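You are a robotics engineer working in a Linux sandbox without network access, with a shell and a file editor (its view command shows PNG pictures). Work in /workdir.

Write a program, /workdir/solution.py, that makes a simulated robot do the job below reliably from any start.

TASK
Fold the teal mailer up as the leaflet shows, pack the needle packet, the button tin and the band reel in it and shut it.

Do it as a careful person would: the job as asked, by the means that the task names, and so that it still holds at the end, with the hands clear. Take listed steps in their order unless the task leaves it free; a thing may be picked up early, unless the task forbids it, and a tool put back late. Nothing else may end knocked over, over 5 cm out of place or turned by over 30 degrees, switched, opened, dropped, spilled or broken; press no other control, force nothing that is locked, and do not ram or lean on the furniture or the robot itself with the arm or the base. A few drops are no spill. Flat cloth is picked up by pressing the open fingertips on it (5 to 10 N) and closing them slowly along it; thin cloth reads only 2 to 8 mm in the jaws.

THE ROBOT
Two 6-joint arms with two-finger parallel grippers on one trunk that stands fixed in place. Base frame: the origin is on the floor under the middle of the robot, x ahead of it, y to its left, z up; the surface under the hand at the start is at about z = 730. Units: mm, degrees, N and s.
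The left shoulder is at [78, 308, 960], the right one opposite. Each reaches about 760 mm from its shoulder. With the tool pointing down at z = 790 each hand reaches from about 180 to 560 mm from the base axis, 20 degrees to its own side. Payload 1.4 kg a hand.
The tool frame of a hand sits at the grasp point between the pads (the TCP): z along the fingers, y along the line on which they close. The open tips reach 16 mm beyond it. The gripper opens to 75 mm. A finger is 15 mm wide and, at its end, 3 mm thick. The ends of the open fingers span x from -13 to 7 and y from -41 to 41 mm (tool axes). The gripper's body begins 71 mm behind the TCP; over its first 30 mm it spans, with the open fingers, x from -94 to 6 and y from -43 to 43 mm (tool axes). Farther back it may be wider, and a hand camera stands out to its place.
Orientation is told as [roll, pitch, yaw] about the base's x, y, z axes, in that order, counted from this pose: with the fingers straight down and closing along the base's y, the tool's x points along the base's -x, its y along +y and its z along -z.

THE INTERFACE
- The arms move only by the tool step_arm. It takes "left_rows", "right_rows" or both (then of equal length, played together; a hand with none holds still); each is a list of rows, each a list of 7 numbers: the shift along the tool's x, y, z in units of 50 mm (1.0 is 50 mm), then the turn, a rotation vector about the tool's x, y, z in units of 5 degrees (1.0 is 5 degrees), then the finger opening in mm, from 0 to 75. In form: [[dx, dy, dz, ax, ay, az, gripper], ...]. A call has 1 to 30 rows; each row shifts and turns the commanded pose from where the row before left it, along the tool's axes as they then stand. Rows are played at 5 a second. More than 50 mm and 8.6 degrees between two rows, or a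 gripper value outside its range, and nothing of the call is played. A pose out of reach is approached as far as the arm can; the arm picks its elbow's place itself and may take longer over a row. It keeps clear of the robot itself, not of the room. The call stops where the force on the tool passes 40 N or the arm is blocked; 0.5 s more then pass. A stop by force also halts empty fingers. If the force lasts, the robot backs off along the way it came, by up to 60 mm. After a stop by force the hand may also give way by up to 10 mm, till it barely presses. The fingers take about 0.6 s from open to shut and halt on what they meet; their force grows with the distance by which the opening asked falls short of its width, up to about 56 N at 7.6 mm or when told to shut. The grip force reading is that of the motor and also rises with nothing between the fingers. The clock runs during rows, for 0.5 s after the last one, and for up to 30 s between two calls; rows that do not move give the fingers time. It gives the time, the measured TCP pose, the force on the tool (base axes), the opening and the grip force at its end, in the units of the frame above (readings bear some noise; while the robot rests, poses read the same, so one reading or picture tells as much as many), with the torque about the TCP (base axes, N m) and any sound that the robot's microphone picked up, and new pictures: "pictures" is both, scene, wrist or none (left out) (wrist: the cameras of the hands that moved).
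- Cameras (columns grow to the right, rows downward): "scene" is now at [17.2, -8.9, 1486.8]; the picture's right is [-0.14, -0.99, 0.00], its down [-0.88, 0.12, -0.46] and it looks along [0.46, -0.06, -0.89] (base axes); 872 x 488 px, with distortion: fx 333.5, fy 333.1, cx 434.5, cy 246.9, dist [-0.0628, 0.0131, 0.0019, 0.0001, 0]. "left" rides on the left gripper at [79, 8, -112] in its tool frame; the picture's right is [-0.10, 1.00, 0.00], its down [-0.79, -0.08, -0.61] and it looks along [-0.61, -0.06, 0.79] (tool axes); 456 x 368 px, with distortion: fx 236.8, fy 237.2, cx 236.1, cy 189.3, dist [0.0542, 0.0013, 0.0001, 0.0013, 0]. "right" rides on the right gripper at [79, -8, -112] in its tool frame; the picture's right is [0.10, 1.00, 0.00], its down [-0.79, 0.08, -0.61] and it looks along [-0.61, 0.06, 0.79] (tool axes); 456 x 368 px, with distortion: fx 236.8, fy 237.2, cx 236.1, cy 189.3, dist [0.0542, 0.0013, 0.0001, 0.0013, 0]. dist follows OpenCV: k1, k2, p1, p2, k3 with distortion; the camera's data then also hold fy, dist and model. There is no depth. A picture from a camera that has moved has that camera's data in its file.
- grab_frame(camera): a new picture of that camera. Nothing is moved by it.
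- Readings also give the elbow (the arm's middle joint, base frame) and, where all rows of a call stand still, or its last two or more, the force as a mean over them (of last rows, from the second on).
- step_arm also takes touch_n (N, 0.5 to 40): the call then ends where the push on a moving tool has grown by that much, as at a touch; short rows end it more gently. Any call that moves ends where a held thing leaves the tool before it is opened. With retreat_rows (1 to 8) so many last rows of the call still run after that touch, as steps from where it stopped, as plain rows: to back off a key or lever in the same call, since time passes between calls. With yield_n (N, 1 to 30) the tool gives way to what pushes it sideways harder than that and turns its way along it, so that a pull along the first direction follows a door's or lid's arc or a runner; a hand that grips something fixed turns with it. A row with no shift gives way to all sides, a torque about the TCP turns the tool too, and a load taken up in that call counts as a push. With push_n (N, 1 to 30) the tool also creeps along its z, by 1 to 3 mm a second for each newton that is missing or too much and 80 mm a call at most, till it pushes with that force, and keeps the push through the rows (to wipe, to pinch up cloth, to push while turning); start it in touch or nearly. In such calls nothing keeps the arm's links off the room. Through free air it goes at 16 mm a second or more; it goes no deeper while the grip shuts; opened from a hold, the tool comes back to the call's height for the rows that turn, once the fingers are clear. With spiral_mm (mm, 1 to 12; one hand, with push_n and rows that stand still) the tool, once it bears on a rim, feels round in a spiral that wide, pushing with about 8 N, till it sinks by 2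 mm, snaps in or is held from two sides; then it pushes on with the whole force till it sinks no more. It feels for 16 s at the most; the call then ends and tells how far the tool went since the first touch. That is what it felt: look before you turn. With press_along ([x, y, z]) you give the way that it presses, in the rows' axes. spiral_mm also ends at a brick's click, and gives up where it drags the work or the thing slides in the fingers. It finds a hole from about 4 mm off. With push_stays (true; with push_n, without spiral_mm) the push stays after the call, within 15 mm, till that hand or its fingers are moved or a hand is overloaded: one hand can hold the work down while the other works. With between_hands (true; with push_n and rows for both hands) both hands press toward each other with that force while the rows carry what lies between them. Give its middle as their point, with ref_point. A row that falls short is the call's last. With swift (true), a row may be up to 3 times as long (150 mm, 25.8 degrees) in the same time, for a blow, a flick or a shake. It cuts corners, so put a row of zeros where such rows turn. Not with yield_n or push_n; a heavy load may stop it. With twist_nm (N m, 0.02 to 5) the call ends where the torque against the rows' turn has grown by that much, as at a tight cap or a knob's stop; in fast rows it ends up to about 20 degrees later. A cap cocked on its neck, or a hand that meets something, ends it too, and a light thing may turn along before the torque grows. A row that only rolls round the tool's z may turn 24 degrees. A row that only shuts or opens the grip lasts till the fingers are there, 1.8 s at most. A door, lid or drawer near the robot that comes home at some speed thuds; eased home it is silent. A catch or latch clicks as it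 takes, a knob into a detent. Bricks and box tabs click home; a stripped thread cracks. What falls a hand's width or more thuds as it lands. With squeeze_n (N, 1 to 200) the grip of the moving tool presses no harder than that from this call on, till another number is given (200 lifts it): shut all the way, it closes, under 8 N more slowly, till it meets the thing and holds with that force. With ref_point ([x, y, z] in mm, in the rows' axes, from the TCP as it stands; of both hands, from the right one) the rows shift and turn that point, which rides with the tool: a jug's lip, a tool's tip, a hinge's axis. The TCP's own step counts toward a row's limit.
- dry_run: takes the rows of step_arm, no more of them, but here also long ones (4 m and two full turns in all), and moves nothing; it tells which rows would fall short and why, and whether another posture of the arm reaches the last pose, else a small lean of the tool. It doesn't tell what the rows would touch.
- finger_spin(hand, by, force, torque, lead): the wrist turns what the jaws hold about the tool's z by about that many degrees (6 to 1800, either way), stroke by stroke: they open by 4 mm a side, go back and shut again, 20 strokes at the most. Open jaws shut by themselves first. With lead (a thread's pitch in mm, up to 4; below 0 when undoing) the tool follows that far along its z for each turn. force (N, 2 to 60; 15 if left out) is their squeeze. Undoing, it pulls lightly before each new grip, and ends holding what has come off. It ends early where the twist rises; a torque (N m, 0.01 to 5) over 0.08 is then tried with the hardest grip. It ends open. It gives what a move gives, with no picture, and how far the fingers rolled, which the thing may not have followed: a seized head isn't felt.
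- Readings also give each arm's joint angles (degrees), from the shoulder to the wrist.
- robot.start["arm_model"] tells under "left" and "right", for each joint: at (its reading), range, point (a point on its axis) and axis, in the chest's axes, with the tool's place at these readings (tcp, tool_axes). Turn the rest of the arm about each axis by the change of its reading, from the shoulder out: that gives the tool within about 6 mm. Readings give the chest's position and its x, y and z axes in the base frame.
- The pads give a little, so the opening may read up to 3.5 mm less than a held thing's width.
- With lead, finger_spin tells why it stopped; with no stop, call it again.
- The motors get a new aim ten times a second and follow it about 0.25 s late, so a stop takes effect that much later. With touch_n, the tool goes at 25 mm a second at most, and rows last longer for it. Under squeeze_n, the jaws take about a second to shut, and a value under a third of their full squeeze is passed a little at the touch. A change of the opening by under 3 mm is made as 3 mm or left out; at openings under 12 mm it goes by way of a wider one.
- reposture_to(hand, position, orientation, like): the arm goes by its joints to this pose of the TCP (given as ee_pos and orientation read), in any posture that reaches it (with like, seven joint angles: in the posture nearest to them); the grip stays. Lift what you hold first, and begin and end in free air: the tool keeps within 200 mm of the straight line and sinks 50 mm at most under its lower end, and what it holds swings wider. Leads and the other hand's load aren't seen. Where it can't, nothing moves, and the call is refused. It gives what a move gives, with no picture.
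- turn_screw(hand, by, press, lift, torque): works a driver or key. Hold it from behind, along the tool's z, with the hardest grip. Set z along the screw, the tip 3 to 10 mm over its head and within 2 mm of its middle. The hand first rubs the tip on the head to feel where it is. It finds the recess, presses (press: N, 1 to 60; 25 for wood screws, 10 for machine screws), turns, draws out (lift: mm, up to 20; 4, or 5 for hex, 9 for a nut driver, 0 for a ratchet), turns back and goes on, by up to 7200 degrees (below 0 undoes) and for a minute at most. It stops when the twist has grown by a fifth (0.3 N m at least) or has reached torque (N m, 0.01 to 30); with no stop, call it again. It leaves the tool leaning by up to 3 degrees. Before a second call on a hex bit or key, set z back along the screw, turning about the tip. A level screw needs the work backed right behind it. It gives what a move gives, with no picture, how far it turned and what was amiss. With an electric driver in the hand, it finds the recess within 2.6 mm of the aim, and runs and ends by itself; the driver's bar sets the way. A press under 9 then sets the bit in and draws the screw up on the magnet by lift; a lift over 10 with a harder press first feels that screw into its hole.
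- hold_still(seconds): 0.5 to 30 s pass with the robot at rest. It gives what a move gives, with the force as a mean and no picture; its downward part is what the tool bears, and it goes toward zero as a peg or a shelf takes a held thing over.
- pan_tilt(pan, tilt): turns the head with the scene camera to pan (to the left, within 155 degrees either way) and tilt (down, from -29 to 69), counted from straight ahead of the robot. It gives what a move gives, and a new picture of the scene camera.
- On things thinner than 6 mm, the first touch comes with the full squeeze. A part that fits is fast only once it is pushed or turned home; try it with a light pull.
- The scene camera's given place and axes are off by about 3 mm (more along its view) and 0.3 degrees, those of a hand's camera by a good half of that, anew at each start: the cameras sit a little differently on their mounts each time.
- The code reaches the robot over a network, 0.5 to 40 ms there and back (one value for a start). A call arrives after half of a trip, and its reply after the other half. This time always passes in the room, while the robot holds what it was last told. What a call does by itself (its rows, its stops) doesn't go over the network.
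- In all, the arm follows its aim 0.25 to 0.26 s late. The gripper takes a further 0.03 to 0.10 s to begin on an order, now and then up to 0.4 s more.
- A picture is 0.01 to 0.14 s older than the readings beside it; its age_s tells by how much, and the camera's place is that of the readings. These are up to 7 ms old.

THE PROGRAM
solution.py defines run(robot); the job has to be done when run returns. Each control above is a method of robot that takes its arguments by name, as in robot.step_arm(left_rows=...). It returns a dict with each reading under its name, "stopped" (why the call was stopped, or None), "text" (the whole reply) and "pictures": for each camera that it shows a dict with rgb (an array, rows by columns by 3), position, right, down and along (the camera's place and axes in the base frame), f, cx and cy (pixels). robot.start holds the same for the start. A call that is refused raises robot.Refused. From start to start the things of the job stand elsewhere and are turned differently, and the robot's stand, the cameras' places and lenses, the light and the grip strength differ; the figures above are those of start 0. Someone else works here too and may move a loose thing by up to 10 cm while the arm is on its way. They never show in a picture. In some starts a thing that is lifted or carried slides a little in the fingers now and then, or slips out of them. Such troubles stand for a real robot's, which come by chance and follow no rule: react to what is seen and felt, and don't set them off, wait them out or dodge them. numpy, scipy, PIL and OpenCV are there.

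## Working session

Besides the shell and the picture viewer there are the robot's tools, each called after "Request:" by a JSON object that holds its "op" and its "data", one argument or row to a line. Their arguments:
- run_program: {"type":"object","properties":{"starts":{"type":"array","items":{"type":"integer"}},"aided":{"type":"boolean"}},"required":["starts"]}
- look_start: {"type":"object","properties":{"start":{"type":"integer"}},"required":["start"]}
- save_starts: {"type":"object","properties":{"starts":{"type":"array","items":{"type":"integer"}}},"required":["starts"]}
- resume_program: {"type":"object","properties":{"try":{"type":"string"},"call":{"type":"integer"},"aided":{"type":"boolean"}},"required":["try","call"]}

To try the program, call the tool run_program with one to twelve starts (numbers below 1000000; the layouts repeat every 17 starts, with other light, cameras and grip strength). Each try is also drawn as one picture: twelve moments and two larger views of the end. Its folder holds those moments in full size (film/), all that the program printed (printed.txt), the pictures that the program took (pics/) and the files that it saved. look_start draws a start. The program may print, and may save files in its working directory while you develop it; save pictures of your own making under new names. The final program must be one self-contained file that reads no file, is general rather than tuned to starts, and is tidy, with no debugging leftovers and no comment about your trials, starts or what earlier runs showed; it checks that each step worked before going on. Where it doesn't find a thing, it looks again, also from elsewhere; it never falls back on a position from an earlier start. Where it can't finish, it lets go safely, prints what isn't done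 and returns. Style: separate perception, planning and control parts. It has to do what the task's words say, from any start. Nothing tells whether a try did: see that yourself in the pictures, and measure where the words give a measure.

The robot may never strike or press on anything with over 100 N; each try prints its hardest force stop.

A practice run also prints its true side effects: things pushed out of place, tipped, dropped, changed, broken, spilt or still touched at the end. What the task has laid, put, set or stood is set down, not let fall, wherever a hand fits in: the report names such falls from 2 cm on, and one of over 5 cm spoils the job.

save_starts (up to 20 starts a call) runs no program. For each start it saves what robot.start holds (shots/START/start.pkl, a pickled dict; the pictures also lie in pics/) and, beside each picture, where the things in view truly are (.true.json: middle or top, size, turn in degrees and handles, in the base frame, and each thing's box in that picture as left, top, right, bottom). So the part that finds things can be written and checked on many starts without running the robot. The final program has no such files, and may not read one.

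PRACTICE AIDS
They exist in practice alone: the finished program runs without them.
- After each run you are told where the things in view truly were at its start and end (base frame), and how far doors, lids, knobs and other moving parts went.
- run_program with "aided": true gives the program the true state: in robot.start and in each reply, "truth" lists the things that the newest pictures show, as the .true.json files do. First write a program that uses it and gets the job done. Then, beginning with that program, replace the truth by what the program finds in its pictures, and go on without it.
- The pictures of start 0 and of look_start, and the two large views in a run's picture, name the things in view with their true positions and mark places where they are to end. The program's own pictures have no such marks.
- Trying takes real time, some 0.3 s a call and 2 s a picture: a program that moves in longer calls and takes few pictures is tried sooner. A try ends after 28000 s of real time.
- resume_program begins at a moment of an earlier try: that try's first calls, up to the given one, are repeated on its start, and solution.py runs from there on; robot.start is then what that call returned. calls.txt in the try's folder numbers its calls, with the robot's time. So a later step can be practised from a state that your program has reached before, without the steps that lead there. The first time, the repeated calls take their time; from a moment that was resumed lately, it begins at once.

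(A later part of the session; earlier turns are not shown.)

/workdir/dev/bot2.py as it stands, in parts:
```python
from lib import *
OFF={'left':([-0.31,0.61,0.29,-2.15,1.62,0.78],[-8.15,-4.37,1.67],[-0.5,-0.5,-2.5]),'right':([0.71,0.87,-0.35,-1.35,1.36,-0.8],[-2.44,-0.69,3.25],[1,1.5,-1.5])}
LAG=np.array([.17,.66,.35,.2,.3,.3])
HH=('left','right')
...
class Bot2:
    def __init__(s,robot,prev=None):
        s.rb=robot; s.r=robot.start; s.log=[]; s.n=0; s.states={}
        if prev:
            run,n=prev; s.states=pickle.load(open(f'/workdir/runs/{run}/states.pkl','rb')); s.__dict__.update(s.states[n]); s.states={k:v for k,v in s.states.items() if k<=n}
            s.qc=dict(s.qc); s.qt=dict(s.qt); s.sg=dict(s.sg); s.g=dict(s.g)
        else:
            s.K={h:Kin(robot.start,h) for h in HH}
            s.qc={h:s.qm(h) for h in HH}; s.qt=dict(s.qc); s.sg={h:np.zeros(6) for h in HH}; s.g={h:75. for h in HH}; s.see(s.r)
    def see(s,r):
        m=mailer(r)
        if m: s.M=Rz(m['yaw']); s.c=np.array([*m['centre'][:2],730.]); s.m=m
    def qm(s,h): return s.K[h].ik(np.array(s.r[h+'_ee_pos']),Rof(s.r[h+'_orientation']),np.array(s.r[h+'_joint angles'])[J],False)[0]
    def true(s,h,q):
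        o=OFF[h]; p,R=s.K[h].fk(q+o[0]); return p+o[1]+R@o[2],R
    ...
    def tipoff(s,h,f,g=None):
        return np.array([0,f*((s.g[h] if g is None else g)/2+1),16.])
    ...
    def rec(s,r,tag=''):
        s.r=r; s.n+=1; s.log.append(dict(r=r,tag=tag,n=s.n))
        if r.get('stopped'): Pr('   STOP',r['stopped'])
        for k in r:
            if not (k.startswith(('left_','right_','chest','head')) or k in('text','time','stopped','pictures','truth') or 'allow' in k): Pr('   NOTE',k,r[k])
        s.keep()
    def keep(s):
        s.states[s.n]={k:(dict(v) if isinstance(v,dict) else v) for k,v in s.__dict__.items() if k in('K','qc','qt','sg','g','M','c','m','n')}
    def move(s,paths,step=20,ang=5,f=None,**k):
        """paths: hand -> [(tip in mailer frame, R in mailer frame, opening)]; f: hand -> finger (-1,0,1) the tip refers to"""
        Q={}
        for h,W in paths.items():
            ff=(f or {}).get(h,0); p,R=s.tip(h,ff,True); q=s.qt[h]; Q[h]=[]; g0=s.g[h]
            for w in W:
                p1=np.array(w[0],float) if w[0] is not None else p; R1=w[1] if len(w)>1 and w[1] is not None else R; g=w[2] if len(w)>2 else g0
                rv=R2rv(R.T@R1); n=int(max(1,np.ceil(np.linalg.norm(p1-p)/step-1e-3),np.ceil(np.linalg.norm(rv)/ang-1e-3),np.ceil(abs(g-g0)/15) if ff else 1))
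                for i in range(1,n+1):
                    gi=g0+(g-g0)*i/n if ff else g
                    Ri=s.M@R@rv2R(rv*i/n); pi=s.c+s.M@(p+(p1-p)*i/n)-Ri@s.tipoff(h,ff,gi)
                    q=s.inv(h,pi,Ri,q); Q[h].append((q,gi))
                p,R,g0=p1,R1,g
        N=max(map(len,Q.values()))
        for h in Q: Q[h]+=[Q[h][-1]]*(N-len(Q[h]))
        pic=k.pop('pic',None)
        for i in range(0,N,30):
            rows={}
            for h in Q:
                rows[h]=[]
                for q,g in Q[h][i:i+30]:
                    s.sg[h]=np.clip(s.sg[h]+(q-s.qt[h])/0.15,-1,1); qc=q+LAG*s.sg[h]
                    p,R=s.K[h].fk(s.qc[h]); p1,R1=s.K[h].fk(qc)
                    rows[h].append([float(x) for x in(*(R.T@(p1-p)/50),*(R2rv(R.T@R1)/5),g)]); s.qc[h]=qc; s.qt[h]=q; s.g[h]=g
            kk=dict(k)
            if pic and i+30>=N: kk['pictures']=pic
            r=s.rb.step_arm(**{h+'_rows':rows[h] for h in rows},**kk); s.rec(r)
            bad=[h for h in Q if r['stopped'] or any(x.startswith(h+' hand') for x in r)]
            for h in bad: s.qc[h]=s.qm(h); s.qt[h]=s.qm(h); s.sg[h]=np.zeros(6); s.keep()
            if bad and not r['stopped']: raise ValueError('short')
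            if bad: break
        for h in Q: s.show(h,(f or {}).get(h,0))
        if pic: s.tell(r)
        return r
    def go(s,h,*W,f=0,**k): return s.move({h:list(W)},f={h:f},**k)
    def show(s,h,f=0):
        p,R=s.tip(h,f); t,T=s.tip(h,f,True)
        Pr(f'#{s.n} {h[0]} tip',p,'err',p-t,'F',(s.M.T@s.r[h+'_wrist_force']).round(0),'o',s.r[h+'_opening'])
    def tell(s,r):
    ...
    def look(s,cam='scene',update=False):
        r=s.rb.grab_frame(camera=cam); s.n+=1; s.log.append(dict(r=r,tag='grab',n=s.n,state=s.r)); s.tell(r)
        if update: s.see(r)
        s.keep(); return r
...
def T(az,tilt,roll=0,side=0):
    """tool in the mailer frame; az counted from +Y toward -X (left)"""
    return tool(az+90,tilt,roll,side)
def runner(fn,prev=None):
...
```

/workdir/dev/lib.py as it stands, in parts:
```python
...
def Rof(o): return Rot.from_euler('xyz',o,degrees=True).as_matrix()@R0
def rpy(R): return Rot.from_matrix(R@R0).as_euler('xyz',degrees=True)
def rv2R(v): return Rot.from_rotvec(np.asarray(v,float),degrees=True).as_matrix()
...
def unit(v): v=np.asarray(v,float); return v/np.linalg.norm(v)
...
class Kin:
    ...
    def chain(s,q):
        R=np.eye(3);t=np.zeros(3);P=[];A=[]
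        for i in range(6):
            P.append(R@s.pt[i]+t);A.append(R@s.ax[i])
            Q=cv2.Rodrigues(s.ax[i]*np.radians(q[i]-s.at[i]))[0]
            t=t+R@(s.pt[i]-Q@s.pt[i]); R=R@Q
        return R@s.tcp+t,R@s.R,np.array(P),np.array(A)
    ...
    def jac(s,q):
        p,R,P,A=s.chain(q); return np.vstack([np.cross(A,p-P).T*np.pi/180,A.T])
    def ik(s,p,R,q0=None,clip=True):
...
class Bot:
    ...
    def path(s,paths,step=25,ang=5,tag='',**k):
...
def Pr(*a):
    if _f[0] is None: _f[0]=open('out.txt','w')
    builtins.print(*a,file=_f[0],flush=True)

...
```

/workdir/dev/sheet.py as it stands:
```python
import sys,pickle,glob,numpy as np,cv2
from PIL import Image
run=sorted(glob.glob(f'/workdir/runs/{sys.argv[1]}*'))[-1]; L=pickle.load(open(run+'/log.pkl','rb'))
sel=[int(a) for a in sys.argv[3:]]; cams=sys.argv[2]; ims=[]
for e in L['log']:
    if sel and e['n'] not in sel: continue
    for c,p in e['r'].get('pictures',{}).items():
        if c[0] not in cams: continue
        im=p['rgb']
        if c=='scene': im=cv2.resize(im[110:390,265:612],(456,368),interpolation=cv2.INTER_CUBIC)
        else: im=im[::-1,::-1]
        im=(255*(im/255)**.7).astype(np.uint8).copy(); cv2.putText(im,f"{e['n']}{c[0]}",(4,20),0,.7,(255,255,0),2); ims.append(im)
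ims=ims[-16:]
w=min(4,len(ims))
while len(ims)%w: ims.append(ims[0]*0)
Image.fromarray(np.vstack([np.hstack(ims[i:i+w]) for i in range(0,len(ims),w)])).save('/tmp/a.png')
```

View /tmp/a.png

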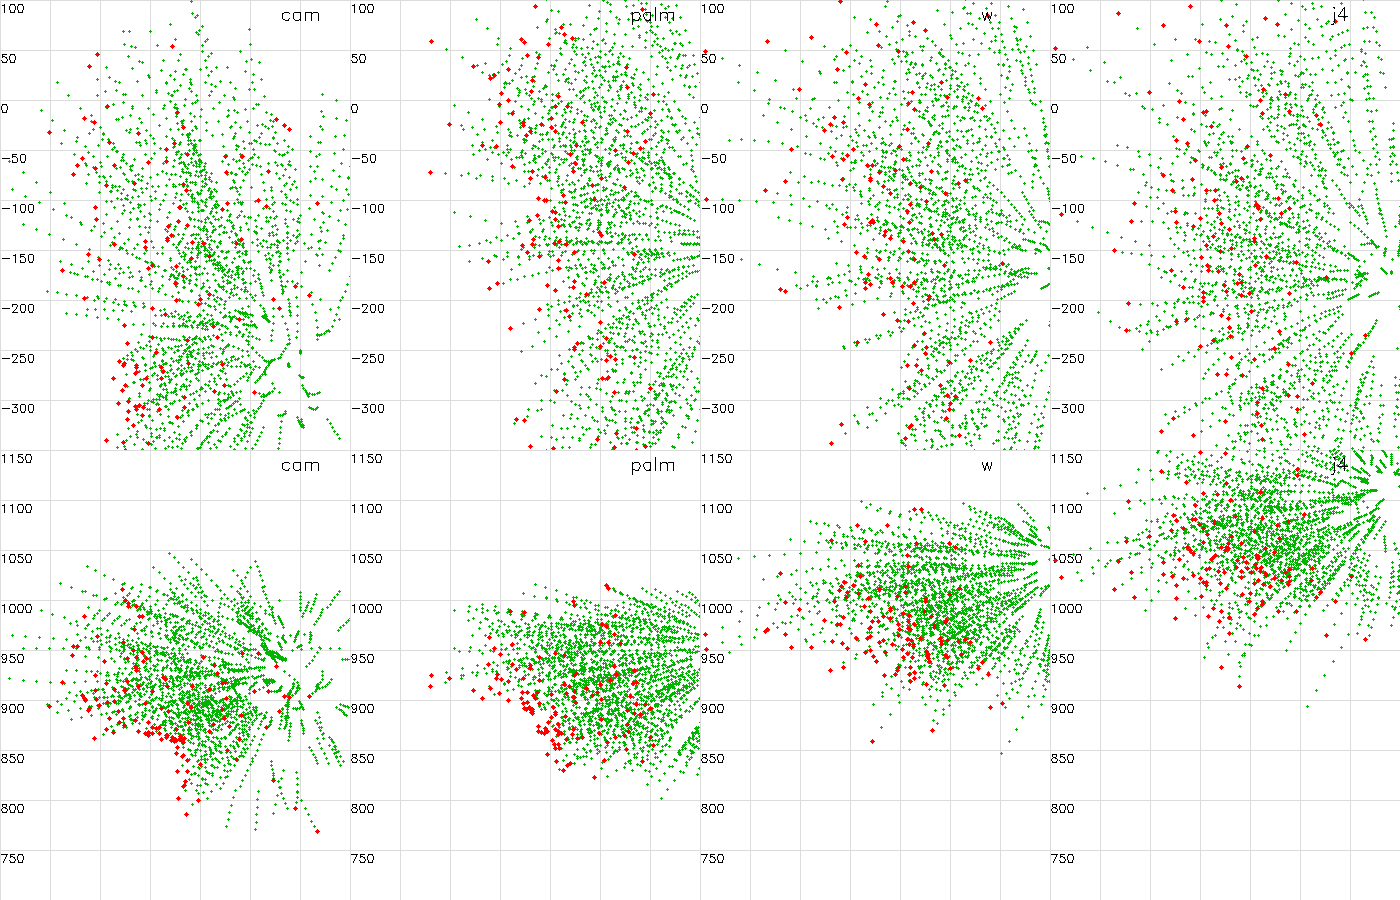

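```bash
cd /workdir; cat > solution.py <<'E'
import sys; sys.path.insert(0,'/workdir/dev')
from bot2 import *
def main(b):
    D=[]
    b.move({'left':[([-220,120,60],T(-30,0),0)],'right':[([280,0,180],T(10,10),0)]},step=35,ang=8)
    for pos,R in (([-220,120],T(-30,0)),([-200,180],T(-30,40)),([-200,130],T(-30,10,60,30)),([-200,130],T(-30,10,-80,-30))):
        b.go('left',([*pos,30],R),([*pos,5],))
        for d in ([0,0,-6],[0,0,-14],[0,0,-22],[8,0,-22],[-8,0,-22],[0,8,-22],[0,-8,-22],[0,0,-30]):
            b.go('left',(np.r_[pos,0]+d,),step=6); r=b.go('left',(None,),(None,),(None,))
            D.append((b.qc['left'],b.qm('left'),r.get('left_mean force'),r['left_wrist_force'],r['left_moment']))
        b.go('left',([*pos,30],))
    pickle.dump((b.K,D),open('k.pkl','wb'))
run=runner(main)
E
```

```text
(no output)
```

Request:
{"op": "run_program", "data": {
  "starts": [14],
  "aided": true
}}

```text
start 14: the program ran to its end; ended at 64 s after 55 calls; force stops 0; side effects: none; picture: runs/009_start14/film.png
truly, at the start (base frame, mm): teal mailer middle [373.0, -12.0, 731.0], turned -94.0 degrees; needle packet middle [395.0, -305.0, 738.0], turned -67.0 degrees; teal mailer inside top [377.0, -13.0, 733.0], turned -94.0 degrees; button tin middle [302.0, 300.0, 738.0], turned -44.0 degrees; band reel middle [483.0, -226.0, 738.0], turned -127.0 degrees; teal mailer left front ear middle [298.0, 108.0, 731.0], turned to -0.0 degrees (shut 90.0, open 0.0); teal mailer left outer wall middle [382.0, 112.0, 731.0], turned to -0.0 degrees (shut 90.0, open 0.0); teal mailer front wall middle [288.0, -6.0, 731.0], turned to 0.0 degrees (shut 90.0, open 0.0); teal mailer left wall top middle [385.0, 147.0, 731.0], turned to 0.0 degrees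 (shut 90.0, open 0.0); teal mailer left inner wall middle [388.0, 181.0, 731.0], turned to 0.0 degrees (shut 90.0, open 0.0); teal mailer left back ear middle [465.0, 95.0, 731.0], turned to 0.0 degrees (shut 90.0, open 0.0); teal mailer back wall middle [458.0, -19.0, 731.0], turned to -0.0 degrees (shut 90.0, open 0.0); teal mailer right front ear middle [280.0, -119.0, 731.0], turned to -0.0 degrees (shut 90.0, open 0.0); teal mailer right outer wall middle [363.0, -137.0, 731.0], turned to -0.0 degrees (shut 90.0, open 0.0); teal mailer left lid wing middle [550.0, 79.0, 731.0], turned to 0.0 degrees (shut 90.0, open 0.0); teal mailer lid middle [542.0, -26.0, 731.0], turned to -0.0 degrees (shut 90.0, open 0.0)
truly, at the end (base frame, mm): teal mailer middle [373.0, -12.0, 731.0], turned -94.0 degrees; needle packet middle [395.0, -305.0, 738.0], turned -67.0 degrees; teal mailer inside top [377.0, -13.0, 733.0], turned -94.0 degrees; button tin middle [302.0, 300.0, 738.0], turned -44.0 degrees; band reel middle [483.0, -226.0, 738.0], turned -127.0 degrees; teal mailer left back ear middle [465.0, 95.0, 731.0], turned to 0.0 degrees (shut 90.0, open 0.0); teal mailer left lid wing middle [550.0, 79.0, 731.0], turned to 0.0 degrees (shut 90.0, open 0.0); teal mailer left inner wall middle [388.0, 181.0, 731.0], turned to 0.0 degrees (shut 90.0, open 0.0); teal mailer left wall top middle [385.0, 147.0, 731.0], turned to 0.0 degrees (shut 90.0, open 0.0); teal mailer left outer wall middle [382.0, 112.0, 731.0], turned to -0.0 degrees (shut 90.0, open 0.0); teal mailer back wall middle [458.0, -19.0, 731.0], turned to -0.0 degrees (shut 90.0, open 0.0); teal mailer lid middle [542.0, -26.0, 731.0], turned to -0.0 degrees (shut 90.0, open 0.0); teal mailer right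 inner wall middle [357.0, -206.0, 731.0], turned to 0.0 degrees (shut 90.0, open 0.0); teal mailer left front ear middle [298.0, 108.0, 731.0], turned to -0.0 degrees (shut 90.0, open 0.0); teal mailer right wall top middle [360.0, -172.0, 731.0], turned to 0.0 degrees (shut 90.0, open 0.0); teal mailer tuck flap middle [621.0, -32.0, 731.0], turned to -0.0 degrees (shut 90.0, open 0.0)
truly, parts that move: teal mailer left front ear turns from 90 (shut) to 0 (open) degrees: -0 at the start, -0 to -0 on the way, -0 at the end; teal mailer left outer wall turns from 90 (shut) to 0 (open) degrees: -0 at the start, -0 to -0 on the way, -0 at the end; teal mailer front wall turns from 90 (shut) to 0 (open) degrees: 0 at the start, 0 to 0 on the way, 0 at the end; teal mailer left wall top turns from 90 (shut) to 0 (open) degrees: 0 at the start, 0 to 0 on the way, 0 at the end; teal mailer left inner wall turns from 90 (shut) to 0 (open) degrees: 0 at the start, 0 to 0 on the way, 0 at the end; teal mailer left back ear turns from 90 (shut) to 0 (open) degrees: 0 at the start, 0 to 0 on the way, 0 at the end; teal mailer back wall turns from 90 (shut) to 0 (open) degrees: -0 at the start, -0 to -0 on the way, -0 at the end; teal mailer right front ear turns from 90 (shut) to 0 (open) degrees: -0 at the start, -0 to -0 on the way, -0 at the end
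```

```bash
cd /workdir; awk 'NR%2==1' runs/009*/out.txt | head -20; python3 - <<'E'
import sys; sys.path.insert(0,'/workdir/dev')
from lib import *
np.set_printoptions(precision=2)
K,D=pickle.load(open('runs/009_start14/k.pkl','rb')); K=K['left']
A=np.array([d[0]-d[1] for d in D]); B=np.array([K.jac(d[1]).T@np.r_[np.array(d[2] or d[3])*180/np.pi/1000,d[4]] for d in D])
for j in range(6):
    k=np.polyfit(np.radians(A[:,j]),B[:,j],1); print(j,k,np.corrcoef(A[:,j],B[:,j])[0,1].round(2),A[:,j].min().round(2),A[:,j].max().round(2))
E
```

```text
#1 l tip [-221.1  119.2   59.5] err [-1.1 -0.8 -0.5] F [-1. -1. -1.] o 0.0
#2 l tip [-221.1  118.9    5. ] err [-1.1 -1.1 -0. ] F [0. 4. 1.] o 0.0
#4 l tip [-221.1  119.2   -3.2] err [-1.1 -0.8  2.8] F [-1. -1.  2.] o 0.0
#6 l tip [-220.7  119.2   -3.6] err [-0.7 -0.8 10.4] F [-1. -3.  5.] o 0.0
#8 l tip [-220.7  119.1   -3.8] err [-0.7 -0.9 18.2] F [-0. -4.  8.] o 0.0
#10 l tip [-218.4  119.1   -3.8] err [-6.4 -0.9 18.2] F [-1. -3.  7.] o 0.0
#12 l tip [-222.2  119.6   -3.4] err [ 5.8 -0.4 18.6] F [1. 1. 5.] o 0.0
#14 l tip [-219.4  119.3   -3.6] err [ 0.6 -8.7 18.4] F [-1. -6.  7.] o 0.0
#16 l tip [-218.9  118.8   -3.4] err [ 1.1  6.8 18.6] F [0. 4. 5.] o 0.0
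#18 l tip [-220.1  119.3   -4.2] err [-0.1 -0.7 25.8] F [-1. -4.  9.] o 0.0
#20 l tip [-199.8  179.2    6.5] err [ 0.2 -0.8  1.5] F [ 1. -0.  2.] o 0.0
#22 l tip [-199.7  177.9   -0.4] err [ 0.3 -2.1  5.6] F [ 0. -3.  5.] o 0.0
#24 l tip [-198.7  177.9   -0.8] err [ 1.3 -2.1 13.2] F [ -2. -10.   9.] o 0.0
#26 l tip [-198.1  177.8   -1.2] err [ 1.9 -2.2 20.8] F [ -3. -11.  14.] o 0.0
#28 l tip [-197.2  178.    -1.4] err [-5.2 -1.9 20.6] F [ -5. -12.  16.] o 0.0
#30 l tip [-200.8  178.5   -1. ] err [ 7.2 -1.5 21. ] F [-0. -6.  9.] o 0.0
#32 l tip [-198.   178.7   -1.6] err [ 2.  -9.3 20.4] F [ -4. -14.  16.] o 0.0
#34 l tip [-198.   178.    -0.9] err [ 2.   6.  21.1] F [-2. -4.  8.] o 0.0
#36 l tip [-198.   178.    -1.9] err [ 2.  -2.  28.1] F [ -4. -15.  19.] o 0.0
#38 l tip [-199.8  127.9    4.9] err [ 0.2 -2.1 -0.1] F [-1. -0.  1.] o 0.0Traceback (most recent call last):
  File "<stdin>", line 4, in <module>
FileNotFoundError: [Errno 2] No such file or directory: 'runs/009_start14/k.pkl'
```

```bash
cd /workdir; tail -3 runs/009*/out.txt; python3 - <<'E'
import sys; sys.path.insert(0,'/workdir/dev')
from lib import *
np.set_printoptions(precision=2)
L=pickle.load(open('runs/009_start14/log.pkl','rb'));S=pickle.load(open('runs/009_start14/states.pkl','rb')); K=S[1]['K']['left']
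A=[];B=[]
for e in L['log']:
    r=e['r']
    if 'left_mean force' not in r: continue
    q=K.ik(np.array(r['left_ee_pos']),Rof(r['left_orientation']),np.array(r['left_joint angles'])[J])[0]
    A.append(S[e['n']]['qc']['left']-q); B.append(K.jac(q).T@np.r_[np.array(r['left_mean force'])*180/np.pi/1000,r['left_moment']])
A=np.array(A);B=np.array(B)
for j in range(6):
    k=np.polyfit(np.radians(A[:,j]),B[:,j],1); print(j,k,np.corrcoef(A[:,j],B[:,j])[0,1].round(2),A[:,j].min().round(2),A[:,j].max().round(2))
print(np.c_[A,B][::2])
E
```

```text
                                                                ^^^^^^^^^^^^^^^^^^^^^^^^^^^^^^^^^^^^^^^^^^^^^^^^
ValueError: unreachable left [516.7 174.2 775.4] [ 21.7  76.2  32.2  78.6 102.5 -24.7] 5.761175971300141

0 [-69.43  -0.08] -0.95 -1.78 1.19
1 [-48.64  -0.57] -0.71 1.02 5.05
2 [-61.75  -0.22] -0.75 -1.55 1.15
3 [-16.58   0.05] -0.57 -5.42 -0.19
4 [-11.67  -0.  ] -0.9 -4.01 2.08
5 [-8.28  0.04] -0.67 -1.01 0.37
[[-0.01  1.32 -0.3  -0.19 -0.14 -0.12  0.08 -0.8   0.    0.5  -0.01  0.03]
 [-0.07  2.91  0.13 -2.29 -0.18 -0.18  0.18 -2.31  0.01  1.48  0.01  0.12]
 [-0.7   1.81 -0.11 -1.86  0.09 -0.71  0.65 -2.47 -1.01  0.35 -0.16  0.15]
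 [ 0.23  1.28  1.15 -1.61 -0.18  0.37 -0.19 -3.27 -2.38 -0.72  0.17 -0.1 ]
 [-0.16  1.75 -0.29 -1.01 -0.15  0.07 -0.09 -1.7  -0.07  0.26 -0.09  0.08]
 [ 0.09  3.91 -0.7  -3.45  0.98 -0.45 -0.4  -4.21  0.59  1.11 -0.35  0.11]
 [-0.35  2.76  0.35 -3.08  1.38 -1.01  0.3  -3.41 -0.56  0.27 -0.43  0.17]
 [ 0.54  1.84  0.77 -1.95  1.66 -0.62 -0.77 -3.45 -1.03 -0.09 -0.11  0.06]
 [-0.02  1.37 -0.17 -2.12 -0.14 -0.42 -0.47 -0.42  1.02  0.9   0.39  0.13]
 [-0.73  2.61 -0.1  -3.89 -2.87 -0.56  0.53 -2.5   0.47  1.12  0.79  0.17]
 [-1.78  1.49  0.53 -3.44 -3.22 -0.97  2.56 -3.04 -1.05  0.17  0.19  0.04]
 [-0.48  1.02  0.72 -1.71 -3.35  0.21  1.1  -2.6  -1.34 -0.15  0.38 -0.13]]
```

```bash
cd /workdir; python3 - <<'E'
s=open('dev/bot2.py').read()
s=s.replace("HH=(","KP=np.array([80,80,80,10,10,10.])\nHH=(")
s=s.replace("s.g=dict(s.g)","s.g=dict(s.g); s.F=dict(s.F)")
s=s.replace("s.see(s.r)\n","s.F={h:np.zeros(3) for h in HH}; s.see(s.r)\n",1)
s=s.replace("'g','M'","'g','F','M'")
s=s.replace("g0=s.g[h]\n","g0=s.g[h]; F0=s.F[h]\n")
s=s.replace("g=w[2] if len(w)>2 else g0\n","g=w[2] if len(w)>2 and w[2] is not None else g0; F1=np.array(w[3],float) if len(w)>3 else F0\n")
s=s.replace("if ff else 1))","if ff else 1,np.ceil(np.linalg.norm(F1-F0)/1.5-1e-3)))")
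s=s.replace("Q[h].append((q,gi))","Q[h].append((q,gi,F0+(F1-F0)*i/n,Ri@s.tipoff(h,ff,gi)))")
s=s.replace("p,R,g0=p1,R1,g","p,R,g0,F0=p1,R1,g,F1")
s=s.replace("for q,g in Q[h][i:i+30]:","for q,g,F,lev in Q[h][i:i+30]:")
s=s.replace("qc=q+LAG*s.sg[h]","qc=q+LAG*s.sg[h]+np.degrees(s.jt(h,q,lev).T@(s.M@F)/KP); s.F[h]=F")
s=s.replace("    def go(s,","""    def jt(s,h,q,lev):
        Jm=s.K[h].jac(q); return (Jm[:3]*180/np.pi+np.cross(Jm[3:].T,lev).T)/1000
    def force(s,h,f=0):
        q=s.qm(h); Jt=s.jt(h,q,s.true(h,q)[1]@s.tipoff(h,f)); W=1/(np.radians(LAG+.15)*KP)
        return s.M.T@np.linalg.lstsq(Jt.T*W[:,None],np.radians(s.qc[h]-q)*KP*W,rcond=None)[0]
    def go(s,""")
s=s.replace("'F',(s.M.T@s.r[h+'_wrist_force']).round(0)","'F',s.force(h,f)")
s=s.replace("s.sg[h]=np.zeros(6); s.keep()","s.sg[h]=np.zeros(6); s.F[h]=np.zeros(3); s.keep()")
s=s.replace("[-0.5,-0.5,-2.5]","[-0.5,-0.5,-5]")
open('dev/bot2.py','w').write(s)
E
cat > solution.py <<'E'
import sys; sys.path.insert(0,'/workdir/dev')
from bot2 import *
def main(b):
    b.move({'left':[([-50,10,60],T(-70,35),0)],'right':[([280,0,180],T(10,10),0),([130,-60,120],T(40,25),0)]},step=35,ang=8)
    b.go('left',([-50,10,15],),([-50,10,5],),(None,None,None,[0,0,-7]),step=10)
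    R=T(10,30,-90)
    b.go('right',([90,-100,100],T(25,25,-45)),([45,-132,40],R),pic='both')
    for z in (8,3,0,-2): b.go('right',([45,-128,z],),step=8)
    b.go('right',([45,-118,0],),step=4)
    b.go('right',(None,None,None,[0,2,0]),step=4,pic='wrist')
    for y,z in ((-117,6),(-115,14),(-111,22),(-100,32),(-80,42),(-57,48)): b.go('right',([45,y,z],None,None,[0,2 if z<30 else 0,0]),step=4,pic='wrist')
    b.go('right',([45,-100,48],),step=8,pic='both')
    b.go('right',([45,-40,46],),step=8,pic='both')
    b.go('right',([45,-100,48],),step=8,pic='both')
    b.go('right',([45,-50,48],),([45,-22,38],),step=8,pic='both')
    b.go('right',([45,-50,48],),([45,-100,48],),step=8,pic='both')
    b.rec(b.rb.hold_still(seconds=20)); b.look('right')
run=runner(main)
E
```

```text
(no output)
```

Request:
{"op": "run_program", "data": {
  "starts": [14],
  "aided": true
}}

```text
start 14: the program ran to its end; ended at 9 s after 3 calls; force stops 0; side effects: parcel is still touched; picture: runs/010_start14/film.png
truly, at the start (base frame, mm): teal mailer middle [373.0, -12.0, 731.0], turned -94.0 degrees; needle packet middle [395.0, -305.0, 738.0], turned -67.0 degrees; teal mailer inside top [377.0, -13.0, 733.0], turned -94.0 degrees; button tin middle [302.0, 300.0, 738.0], turned -44.0 degrees; band reel middle [483.0, -226.0, 738.0], turned -127.0 degrees; teal mailer left front ear middle [298.0, 108.0, 731.0], turned to -0.0 degrees (shut 90.0, open 0.0); teal mailer left outer wall middle [382.0, 112.0, 731.0], turned to -0.0 degrees (shut 90.0, open 0.0); teal mailer front wall middle [288.0, -6.0, 731.0], turned to 0.0 degrees (shut 90.0, open 0.0); teal mailer left wall top middle [385.0, 147.0, 731.0], turned to 0.0 degrees (shut 90.0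, open 0.0); teal mailer left inner wall middle [388.0, 181.0, 731.0], turned to 0.0 degrees (shut 90.0, open 0.0); teal mailer left back ear middle [465.0, 95.0, 731.0], turned to 0.0 degrees (shut 90.0, open 0.0); teal mailer back wall middle [458.0, -19.0, 731.0], turned to -0.0 degrees (shut 90.0, open 0.0); teal mailer right front ear middle [280.0, -119.0, 731.0], turned to -0.0 degrees (shut 90.0, open 0.0); teal mailer right outer wall middle [363.0, -137.0, 731.0], turned to -0.0 degrees (shut 90.0, open 0.0); teal mailer left lid wing middle [550.0, 79.0, 731.0], turned to 0.0 degrees (shut 90.0, open 0.0); teal mailer lid middle [542.0, -26.0, 731.0], turned to -0.0 degrees (shut 90.0, open 0.0)
truly, at the end (base frame, mm): teal mailer middle [373.0, -12.0, 731.0], turned -94.0 degrees; needle packet middle [395.0, -305.0, 738.0], turned -67.0 degrees; teal mailer inside top [377.0, -13.0, 733.0], turned -94.0 degrees; button tin middle [302.0, 300.0, 738.0], turned -44.0 degrees; band reel middle [483.0, -226.0, 738.0], turned -127.0 degrees; teal mailer left outer wall middle [382.0, 112.0, 731.0], turned to 0.0 degrees (shut 90.0, open 0.0); teal mailer right front ear middle [280.0, -119.0, 732.0], turned to -0.0 degrees (shut 90.0, open 0.0); teal mailer left back ear middle [465.0, 95.0, 731.0], turned to 0.0 degrees (shut 90.0, open 0.0); teal mailer front wall middle [288.0, -6.0, 732.0], turned to 0.0 degrees (shut 90.0, open 0.0); teal mailer back wall middle [458.0, -19.0, 731.0], turned to 0.0 degrees (shut 90.0, open 0.0); teal mailer left wall top middle [385.0, 147.0, 732.0], turned to -0.0 degrees (shut 90.0, open 0.0); teal mailer left front ear middle [298.0, 108.0, 732.0], turned to 0.0 degrees (shut 90.0, open 0.0); teal mailer left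 inner wall middle [388.0, 181.0, 732.0], turned to -0.0 degrees (shut 90.0, open 0.0); teal mailer right outer wall middle [363.0, -137.0, 731.0], turned to -0.0 degrees (shut 90.0, open 0.0); teal mailer left lid wing middle [550.0, 79.0, 731.0], turned to 0.0 degrees (shut 90.0, open 0.0); teal mailer lid middle [542.0, -26.0, 732.0], turned to -0.0 degrees (shut 90.0, open 0.0)
truly, parts that move: teal mailer left front ear turns from 90 (shut) to 0 (open) degrees: -0 at the start, -0 to -0 on the way, 0 at the end; teal mailer left outer wall turns from 90 (shut) to 0 (open) degrees: -0 at the start, -0 to -0 on the way, 0 at the end; teal mailer front wall turns from 90 (shut) to 0 (open) degrees: 0 at the start, 0 to 0 on the way, 0 at the end; teal mailer left wall top turns from 90 (shut) to 0 (open) degrees: 0 at the start, 0 to 0 on the way, -0 at the end; teal mailer left inner wall turns from 90 (shut) to 0 (open) degrees: 0 at the start, 0 to 0 on the way, -0 at the end; teal mailer left back ear turns from 90 (shut) to 0 (open) degrees: 0 at the start, 0 to 0 on the way, 0 at the end; teal mailer back wall turns from 90 (shut) to 0 (open) degrees: -0 at the start, -0 to -0 on the way, 0 at the end; teal mailer right front ear turns from 90 (shut) to 0 (open) degrees: -0 at the start, -0 to -0 on the way, -0 at the end
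```

```bash
cd /workdir; cat runs/010*/out.txt; python3 dev/sheet.py 010 r
```

```text
#1 l tip [-51.4   7.7  57.5] err [-1.4 -2.3 -2.5] F [-0.1 -0.3  0.5] o 0.0
#1 r tip [130.5 -63.  120.3] err [ 0.5 -3.   0.3] F [-0.6  0.8 -2.8] o 0.0
#2 l tip [-52.4   7.4   4.9] err [-2.4 -2.6 -0.1] F [ 0.9  0.4 -8.9] o 0.0
   NOTE right hand out of reach, approached as far as the arm can row 13 (row 13: the arm would meet the robot's body; short by 8.0 mm and 3.0 degrees)
Traceback (most recent call last):
  File "/workdir/dev/bot2.py", line 97, in run
    try: fn(b)
         ~~^^^
  File "solution.py", line 7, in main
    b.go('right',([90,-100,100],T(25,25,-45)),([45,-132,40],R),pic='both')
    ~~~~^^^^^^^^^^^^^^^^^^^^^^^^^^^^^^^^^^^^^^^^^^^^^^^^^^^^^^^^^^^^^^^^^^
  File "/workdir/dev/bot2.py", line 77, in go
    def go(s,h,*W,f=0,**k): return s.move({h:list(W)},f={h:f},**k)
                                   ~~~~~~^^^^^^^^^^^^^^^^^^^^^^^^^
  File "/workdir/dev/bot2.py", line 67, in move
    if bad and not r['stopped']: raise ValueError('short')
                                 ^^^^^^^^^^^^^^^^^^^^^^^^^
ValueError: short
```

View /tmp/a.png

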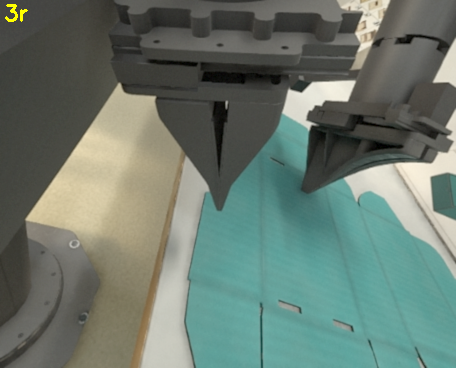

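```bash
cd /workdir; cat > dev/coll.py <<'E'
from lib import *
def spheres(K,h,q,g=0):
    """(centres, radii) that roughly fill the arm from the elbow on"""
    p,R,P,A=K.chain(q); S=[]
    T=[(x,y,-80,12) for x in(-80,-44,-6) for y in(-31,31)]+[(-44,0,z,31) for z in(-95,-125,-155,-185)]+[(79,8 if h=='left' else -8,-112,17),(50,0,-112,8),(20,0,-112,8)]
    for f in(-1,1):
        T+=[(x,f*(g/2+r),z,r) for x,z,r in((0,12,3),(-2,-4,4),(-16,-6,3),(-2,-25,7),(-30,-25,6),(-4,-52,11),(-45,-50,11),(-86,-62,11))]
    S=[(*(p+R@t[:3]),t[3]) for t in T]
    w=p+R@[-44,0,-167]; fw=unit(P[4]-w); up=np.cross(A[3],fw); up*=np.sign(up@(P[3]-w))
    S+=[(*(w+fw*45),31),(*(w+fw*68),31),(*(w+fw*50+up*40),28)]+[(*(P[3]+A[3]*a),33) for a in(-15,15)]
    d=unit(P[3]-P[2]); 
    S+=[(*(P[2]+(P[3]-P[2])*u),38) for u in(.2,.4,.6,.8)]
    S=np.array(S); return S[:,:3],S[:,3]
def body_clear(C,r,x0=165,z0=845):
    d=np.stack([C[:,0]-x0,C[:,2]-z0],1); a=np.linalg.norm(np.maximum(d,0),axis=1)+np.minimum(d.max(1),0)-r
    b=np.where(C[:,2]<1010,np.hypot(C[:,0]-60,np.abs(C[:,1])-300)-r-45,999); b[-4:]=999
    c=np.hypot(C[:,0],C[:,1])-r-40
    return a.min(),b.min(),c.min()
def arms_clear(A,B):
    D=np.linalg.norm(A[0][:,None]-B[0][None],axis=2)-A[1][:,None]-B[1][None]
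    return D.min(),np.unravel_index(D.argmin(),D.shape)
E
cat > /tmp/d.py <<'E'
import sys; sys.path.insert(0,'/workdir/dev')
from coll import *
import re
K,D=pickle.load(open('runs/008_start14/dry.pkl','rb'))
B=[];O=[];A=[];AO=[]
for d in D:
    m=re.search(r'\(row (\d+): (.*?);',d['text']); k=int(m.group(1))-1 if m else 20
    f=lambda i:spheres(K['right'],'right',d['Q'][i])
    if d['tag']=='body':
        if k>0: O.append(body_clear(*f(k-1)))
        if m and 'body' in m.group(2): B.append(body_clear(*f(k)))
    else:
        L=spheres(K['left'],'left',d['other'],75 if d['tag']=='arm2' else 0)
        if k>0: AO.append(arms_clear(L,f(k-1))[0])
        if m and 'other' in m.group(2): A.append(arms_clear(L,f(k)))
B=np.array(B);O=np.array(O)
for j in range(3): print(j,'blocked',np.percentile(B[B.argmin(1)==j,j],[0,10,50,90,100]),(B.argmin(1)==j).sum(),'free',np.percentile(O[:,j],[0,2,5,10]))
print('arms blocked',np.percentile([a[0] for a in A],[0,10,50,90,97,100]),'free',np.percentile(AO,[0,2,5,10,30]))
print(sorted([(round(a[0]),int(a[1][0]),int(a[1][1])) for a in A])[-12:])
E
python3 /tmp/d.py
```

```text
0 blocked [-12.9  -8.8   1.3   9.7  20.2] 105 free [-1.6  1.8  3.6  6.9]
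1 blocked [-3.   5.3 15.4 24.9 75.7] 23 free [ 5.2 16.3 24.7 38.1]
2 blocked [-61.4 -56.1 -35.  -15.8 -11. ] 3 free [-50.4   3.   38.8  55. ]
arms blocked [-36.2 -16.9  -3.7   4.1   7.2  10.4] free [-36.1 -22.3 -15.7 -10.8   1.5]
[(5, 30, 28), (6, 30, 1), (6, 30, 3), (6, 30, 7), (7, 30, 1), (7, 30, 1), (7, 32, 30), (8, 30, 1), (9, 30, 1), (9, 30, 28), (10, 30, 1), (10, 31, 30)]
```

```bash
cd /workdir; python3 - <<'E'
s=open('dev/bot2.py').read()
s=s.replace("from lib import *","from lib import *\nfrom coll import *")
s=s.replace("        pic=k.pop('pic',None)\n","""        pic=k.pop('pic',None)
        cl=[]
        for i in range(N):
            Sp={h:spheres(s.K[h],h,*(Q[h][i][:2] if h in Q else (s.qt[h],s.g[h]))) for h in HH}
            cl.append([*np.min([body_clear(*Sp[h]) for h in Q],0),arms_clear(Sp['left'],Sp['right'])[0]])
        cl=np.array(cl)
        if (cl.min(0)<[10,20,10,5]).any(): Pr('   tight',cl.min(0),cl.argmin(0),N)
""")
open('dev/bot2.py','w').write(s)
E
cat > solution.py <<'E'
import sys; sys.path.insert(0,'/workdir/dev')
from bot2 import *
def main(b):
    b.move({'left':[([-30,0,60],T(-70,35),0)],'right':[([280,0,180],T(30,10),0),([235,0,80],T(80,30),0)]},step=35,ang=8)
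    b.go('left',([-30,0,15],),([-30,0,5],),(None,None,None,[0,0,-8]),step=10)
    R=T(90,45)
    b.go('right',([236,0,40],R),pic='both')
    for z in (8,4,1): b.go('right',([234,0,z],),step=8)
    b.go('right',([222,0,2],),step=4)
    b.go('right',(None,None,None,[-2,0,0]),step=4,pic='wrist')
    for x,z in ((222,8),(221,16),(219,26),(205,40),(180,48),(150,50),(120,50)): b.go('right',([x,0,z],None,None,[-2 if z<30 else 0,0,0]),step=4,pic='wrist')
    b.go('right',([170,0,50],),step=8,pic='both')
    b.go('right',([93,0,50],),step=8,pic='both')
    b.go('right',([160,0,50],),step=8,pic='both')
    b.go('right',([70,0,50],),step=8,pic='both')
    b.go('right',([160,0,50],),step=8,pic='both')
    b.rec(b.rb.hold_still(seconds=20)); b.look('right')
run=runner(main)
E
```

```text
(no output)
```

Request:
{"op": "run_program", "data": {
  "starts": [14],
  "aided": true
}}

```text
start 14: the program ran to its end; ended at 0 s after 1 calls; force stops 0; side effects: none; picture: runs/011_start14/film.png
truly, at the start (base frame, mm): teal mailer middle [373.0, -12.0, 731.0], turned -94.0 degrees; needle packet middle [395.0, -305.0, 738.0], turned -67.0 degrees; teal mailer inside top [377.0, -13.0, 733.0], turned -94.0 degrees; button tin middle [302.0, 300.0, 738.0], turned -44.0 degrees; band reel middle [483.0, -226.0, 738.0], turned -127.0 degrees; teal mailer left front ear middle [298.0, 108.0, 731.0], turned to -0.0 degrees (shut 90.0, open 0.0); teal mailer left outer wall middle [382.0, 112.0, 731.0], turned to -0.0 degrees (shut 90.0, open 0.0); teal mailer front wall middle [288.0, -6.0, 731.0], turned to 0.0 degrees (shut 90.0, open 0.0); teal mailer left wall top middle [385.0, 147.0, 731.0], turned to 0.0 degrees (shut 90.0, open 0.0); teal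 mailer left inner wall middle [388.0, 181.0, 731.0], turned to 0.0 degrees (shut 90.0, open 0.0); teal mailer left back ear middle [465.0, 95.0, 731.0], turned to 0.0 degrees (shut 90.0, open 0.0); teal mailer back wall middle [458.0, -19.0, 731.0], turned to -0.0 degrees (shut 90.0, open 0.0); teal mailer right front ear middle [280.0, -119.0, 731.0], turned to -0.0 degrees (shut 90.0, open 0.0); teal mailer right outer wall middle [363.0, -137.0, 731.0], turned to -0.0 degrees (shut 90.0, open 0.0); teal mailer left lid wing middle [550.0, 79.0, 731.0], turned to 0.0 degrees (shut 90.0, open 0.0); teal mailer lid middle [542.0, -26.0, 731.0], turned to -0.0 degrees (shut 90.0, open 0.0)
truly, at the end (base frame, mm): teal mailer middle [373.0, -12.0, 731.0], turned -94.0 degrees; needle packet middle [395.0, -305.0, 738.0], turned -67.0 degrees; teal mailer inside top [377.0, -13.0, 733.0], turned -94.0 degrees; button tin middle [302.0, 300.0, 738.0], turned -44.0 degrees; band reel middle [483.0, -226.0, 738.0], turned -127.0 degrees; teal mailer left front ear middle [298.0, 108.0, 731.0], turned to -0.0 degrees (shut 90.0, open 0.0); teal mailer left outer wall middle [382.0, 112.0, 731.0], turned to -0.0 degrees (shut 90.0, open 0.0); teal mailer front wall middle [288.0, -6.0, 731.0], turned to 0.0 degrees (shut 90.0, open 0.0); teal mailer left wall top middle [385.0, 147.0, 731.0], turned to 0.0 degrees (shut 90.0, open 0.0); teal mailer left inner wall middle [388.0, 181.0, 731.0], turned to 0.0 degrees (shut 90.0, open 0.0); teal mailer left back ear middle [465.0, 95.0, 731.0], turned to 0.0 degrees (shut 90.0, open 0.0); teal mailer back wall middle [458.0, -19.0, 731.0], turned to -0.0 degrees (shut 90.0, open 0.0); teal mailer right front ear middle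 [280.0, -119.0, 731.0], turned to -0.0 degrees (shut 90.0, open 0.0); teal mailer right outer wall middle [363.0, -137.0, 731.0], turned to -0.0 degrees (shut 90.0, open 0.0); teal mailer left lid wing middle [550.0, 79.0, 731.0], turned to 0.0 degrees (shut 90.0, open 0.0); teal mailer lid middle [542.0, -26.0, 731.0], turned to -0.0 degrees (shut 90.0, open 0.0)
truly, parts that move: teal mailer left front ear turns from 90 (shut) to 0 (open) degrees: -0 at the start, -0 to -0 on the way, -0 at the end; teal mailer left outer wall turns from 90 (shut) to 0 (open) degrees: -0 at the start, -0 to -0 on the way, -0 at the end; teal mailer front wall turns from 90 (shut) to 0 (open) degrees: 0 at the start, 0 to 0 on the way, 0 at the end; teal mailer left wall top turns from 90 (shut) to 0 (open) degrees: 0 at the start, 0 to 0 on the way, 0 at the end; teal mailer left inner wall turns from 90 (shut) to 0 (open) degrees: 0 at the start, 0 to 0 on the way, 0 at the end; teal mailer left back ear turns from 90 (shut) to 0 (open) degrees: 0 at the start, 0 to 0 on the way, 0 at the end; teal mailer back wall turns from 90 (shut) to 0 (open) degrees: -0 at the start, -0 to -0 on the way, -0 at the end; teal mailer right front ear turns from 90 (shut) to 0 (open) degrees: -0 at the start, -0 to -0 on the way, -0 at the end
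```

```bash
cd /workdir; cat runs/011*/out.txt; python3 dev/sheet.py 011 r
```

```text
 line 104, in run
    try: fn(b)
         ~~^^^
  File "solution.py", line 4, in main
    b.move({'left':[([-30,0,60],T(-70,35),0)],'right':[([280,0,180],T(30,10),0),([235,0,80],T(80,30),0)]},step=35,ang=8)
    ~~~~~~^^^^^^^^^^^^^^^^^^^^^^^^^^^^^^^^^^^^^^^^^^^^^^^^^^^^^^^^^^^^^^^^^^^^^^^^^^^^^^^^^^^^^^^^^^^^^^^^^^^^^^^^^^^^^^
  File "/workdir/dev/bot2.py", line 71, in move
    r=s.rb.step_arm(**{h+'_rows':rows[h] for h in rows},**kk); s.rec(r)
           ~~~~~~~~~~~~^^
Refused: row 8 steps farther than a row can; nothing moved
Traceback (most recent call last):
  File "/workdir/dev/sheet.py", line 15, in <module>
    while len(ims)%w: ims.append(ims[0]*0)
          ~~~~~~~~^~
ZeroDivisionError: integer modulo by zero
```

View /tmp/a.png

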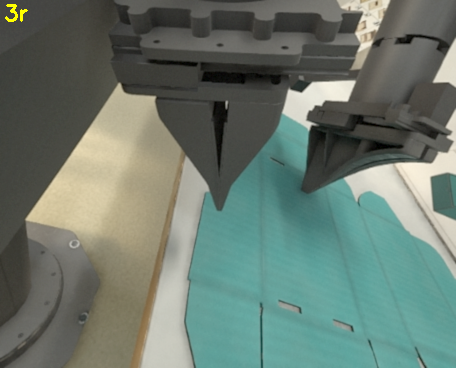

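```bash
cd /workdir; cat > dev/stub.py <<'E'
import sys,os; sys.path.insert(0,'/workdir/dev'); sys.path.insert(0,'/workdir')
from lib import *
import json
class Stub:
    """kinematics only: checks rows and reach before a real try"""
    class Refused(Exception): pass
    def __init__(s,start):
        s.start=start; s.r={k:v for k,v in start.items() if k!='pictures'}; s.r['pictures']={}
        s.c={h:(np.array(start[h+'_ee_pos']),Rof(start[h+'_orientation'])) for h in('left','right')}; s.n=0
    def step_arm(s,**k):
        r=dict(s.r); s.n+=1
        for h in s.c:
            p,R=s.c[h]
            for w in k.get(h+'_rows',[]):
                w=np.array(w)
                if np.linalg.norm(w[:3])>1 or np.linalg.norm(w[3:6])*5>8.6 or not 0<=w[6]<=75: raise s.Refused(f'call {s.n} {h} {w}')
                p=p+R@w[:3]*50; R=R@rv2R(w[3:6]*5); r[h+'_opening']=w[6]
            s.c[h]=(p,R); r[h+'_ee_pos']=list(p); r[h+'_orientation']=list(rpy(R))
        s.r=r; return r
    def grab_frame(s,**k): return s.r
    hold_still=grab_frame
if __name__=='__main__':
    a=sys.argv[1]
    if ':' in a:
        run,n=a.split(':'); import glob; run=glob.glob(f'/workdir/runs/{run}*')[-1]; L=pickle.load(open(run+'/log.pkl','rb'))
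        e=[e for e in L['log'] if e['n']==int(n)][0]; st={**e.get('state',{}),**e['r']}
    else:
        st=pickle.load(open(f'/workdir/shots/{int(a)%17}/start.pkl','rb')); st['truth']=json.load(open(f'/workdir/shots/{int(a)%17}/pics/000_scene.true.json'))['things']
    os.makedirs('/tmp/stub',exist_ok=True); os.chdir('/tmp/stub')
    import solution; solution.run(Stub(st))
    for l in open('out.txt'):
        if not l.startswith(('#','      ')): print(l.rstrip()[:150])
        elif l.startswith('#'): last=l
    print('last',last)
E
sed -i 's/ang=8/ang=7/g' solution.py; sed -i "s/Pr('   tight',/Pr('   tight before',s.n+1,/" dev/bot2.py; python3 dev/stub.py 14
```

```text
   NOTE arm_model {'left': {'at': [35.96, 24.62, 0.0, 83.04, 72.25, 90.38, 35.99], 'range': [[-148.0, 173.0], [-88.0, 118.0], [0.0, 0.0], [2.0, 175.0]
   NOTE arm_model {'left': {'at': [35.96, 24.62, 0.0, 83.04, 72.25, 90.38, 35.99], 'range': [[-148.0, 173.0], [-88.0, 118.0], [0.0, 0.0], [2.0, 175.0]
   NOTE arm_model {'left': {'at': [35.96, 24.62, 0.0, 83.04, 72.25, 90.38, 35.99], 'range': [[-148.0, 173.0], [-88.0, 118.0], [0.0, 0.0], [2.0, 175.0]
   NOTE arm_model {'left': {'at': [35.96, 24.62, 0.0, 83.04, 72.25, 90.38, 35.99], 'range': [[-148.0, 173.0], [-88.0, 118.0], [0.0, 0.0], [2.0, 175.0]
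   NOTE arm_model {'left': {'at': [35.96, 24.62, 0.0, 83.04, 72.25, 90.38, 35.99], 'range': [[-148.0, 173.0], [-88.0, 118.0], [0.0, 0.0], [2.0, 175.0]
   NOTE arm_model {'left': {'at': [35.96, 24.62, 0.0, 83.04, 72.25, 90.38, 35.99], 'range': [[-148.0, 173.0], [-88.0, 118.0], [0.0, 0.0], [2.0, 175.0]
   NOTE arm_model {'left': {'at': [35.96, 24.62, 0.0, 83.04, 72.25, 90.38, 35.99], 'range': [[-148.0, 173.0], [-88.0, 118.0], [0.0, 0.0], [2.0, 175.0]
   NOTE arm_model {'left': {'at': [35.96, 24.62, 0.0, 83.04, 72.25, 90.38, 35.99], 'range': [[-148.0, 173.0], [-88.0, 118.0], [0.0, 0.0], [2.0, 175.0]
   NOTE arm_model {'left': {'at': [35.96, 24.62, 0.0, 83.04, 72.25, 90.38, 35.99], 'range': [[-148.0, 173.0], [-88.0, 118.0], [0.0, 0.0], [2.0, 175.0]
   NOTE arm_model {'left': {'at': [35.96, 24.62, 0.0, 83.04, 72.25, 90.38, 35.99], 'range': [[-148.0, 173.0], [-88.0, 118.0], [0.0, 0.0], [2.0, 175.0]
   NOTE arm_model {'left': {'at': [35.96, 24.62, 0.0, 83.04, 72.25, 90.38, 35.99], 'range': [[-148.0, 173.0], [-88.0, 118.0], [0.0, 0.0], [2.0, 175.0]
   NOTE arm_model {'left': {'at': [35.96, 24.62, 0.0, 83.04, 72.25, 90.38, 35.99], 'range': [[-148.0, 173.0], [-88.0, 118.0], [0.0, 0.0], [2.0, 175.0]
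   NOTE arm_model {'left': {'at': [35.96, 24.62, 0.0, 83.04, 72.25, 90.38, 35.99], 'range': [[-148.0, 173.0], [-88.0, 118.0], [0.0, 0.0], [2.0, 175.0]
   NOTE arm_model {'left': {'at': [35.96, 24.62, 0.0, 83.04, 72.25, 90.38, 35.99], 'range': [[-148.0, 173.0], [-88.0, 118.0], [0.0, 0.0], [2.0, 175.0]
   NOTE arm_model {'left': {'at': [35.96, 24.62, 0.0, 83.04, 72.25, 90.38, 35.99], 'range': [[-148.0, 173.0], [-88.0, 118.0], [0.0, 0.0], [2.0, 175.0]
   NOTE arm_model {'left': {'at': [35.96, 24.62, 0.0, 83.04, 72.25, 90.38, 35.99], 'range': [[-148.0, 173.0], [-88.0, 118.0], [0.0, 0.0], [2.0, 175.0]
   NOTE arm_model {'left': {'at': [35.96, 24.62, 0.0, 83.04, 72.25, 90.38, 35.99], 'range': [[-148.0, 173.0], [-88.0, 118.0], [0.0, 0.0], [2.0, 175.0]
   NOTE arm_model {'left': {'at': [35.96, 24.62, 0.0, 83.04, 72.25, 90.38, 35.99], 'range': [[-148.0, 173.0], [-88.0, 118.0], [0.0, 0.0], [2.0, 175.0]
   NOTE arm_model {'left': {'at': [35.96, 24.62, 0.0, 83.04, 72.25, 90.38, 35.99], 'range': [[-148.0, 173.0], [-88.0, 118.0], [0.0, 0.0], [2.0, 175.0]
   NOTE arm_model {'left': {'at': [35.96, 24.62, 0.0, 83.04, 72.25, 90.38, 35.99], 'range': [[-148.0, 173.0], [-88.0, 118.0], [0.0, 0.0], [2.0, 175.0]
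   NOTE arm_model {'left': {'at': [35.96, 24.62, 0.0, 83.04, 72.25, 90.38, 35.99], 'range': [[-148.0, 173.0], [-88.0, 118.0], [0.0, 0.0], [2.0, 175.0]
last #20 r tip [160.    0.8  53.4] err [0.  0.8 3.4] F [ 0. -0.  0.] o 0.0
```

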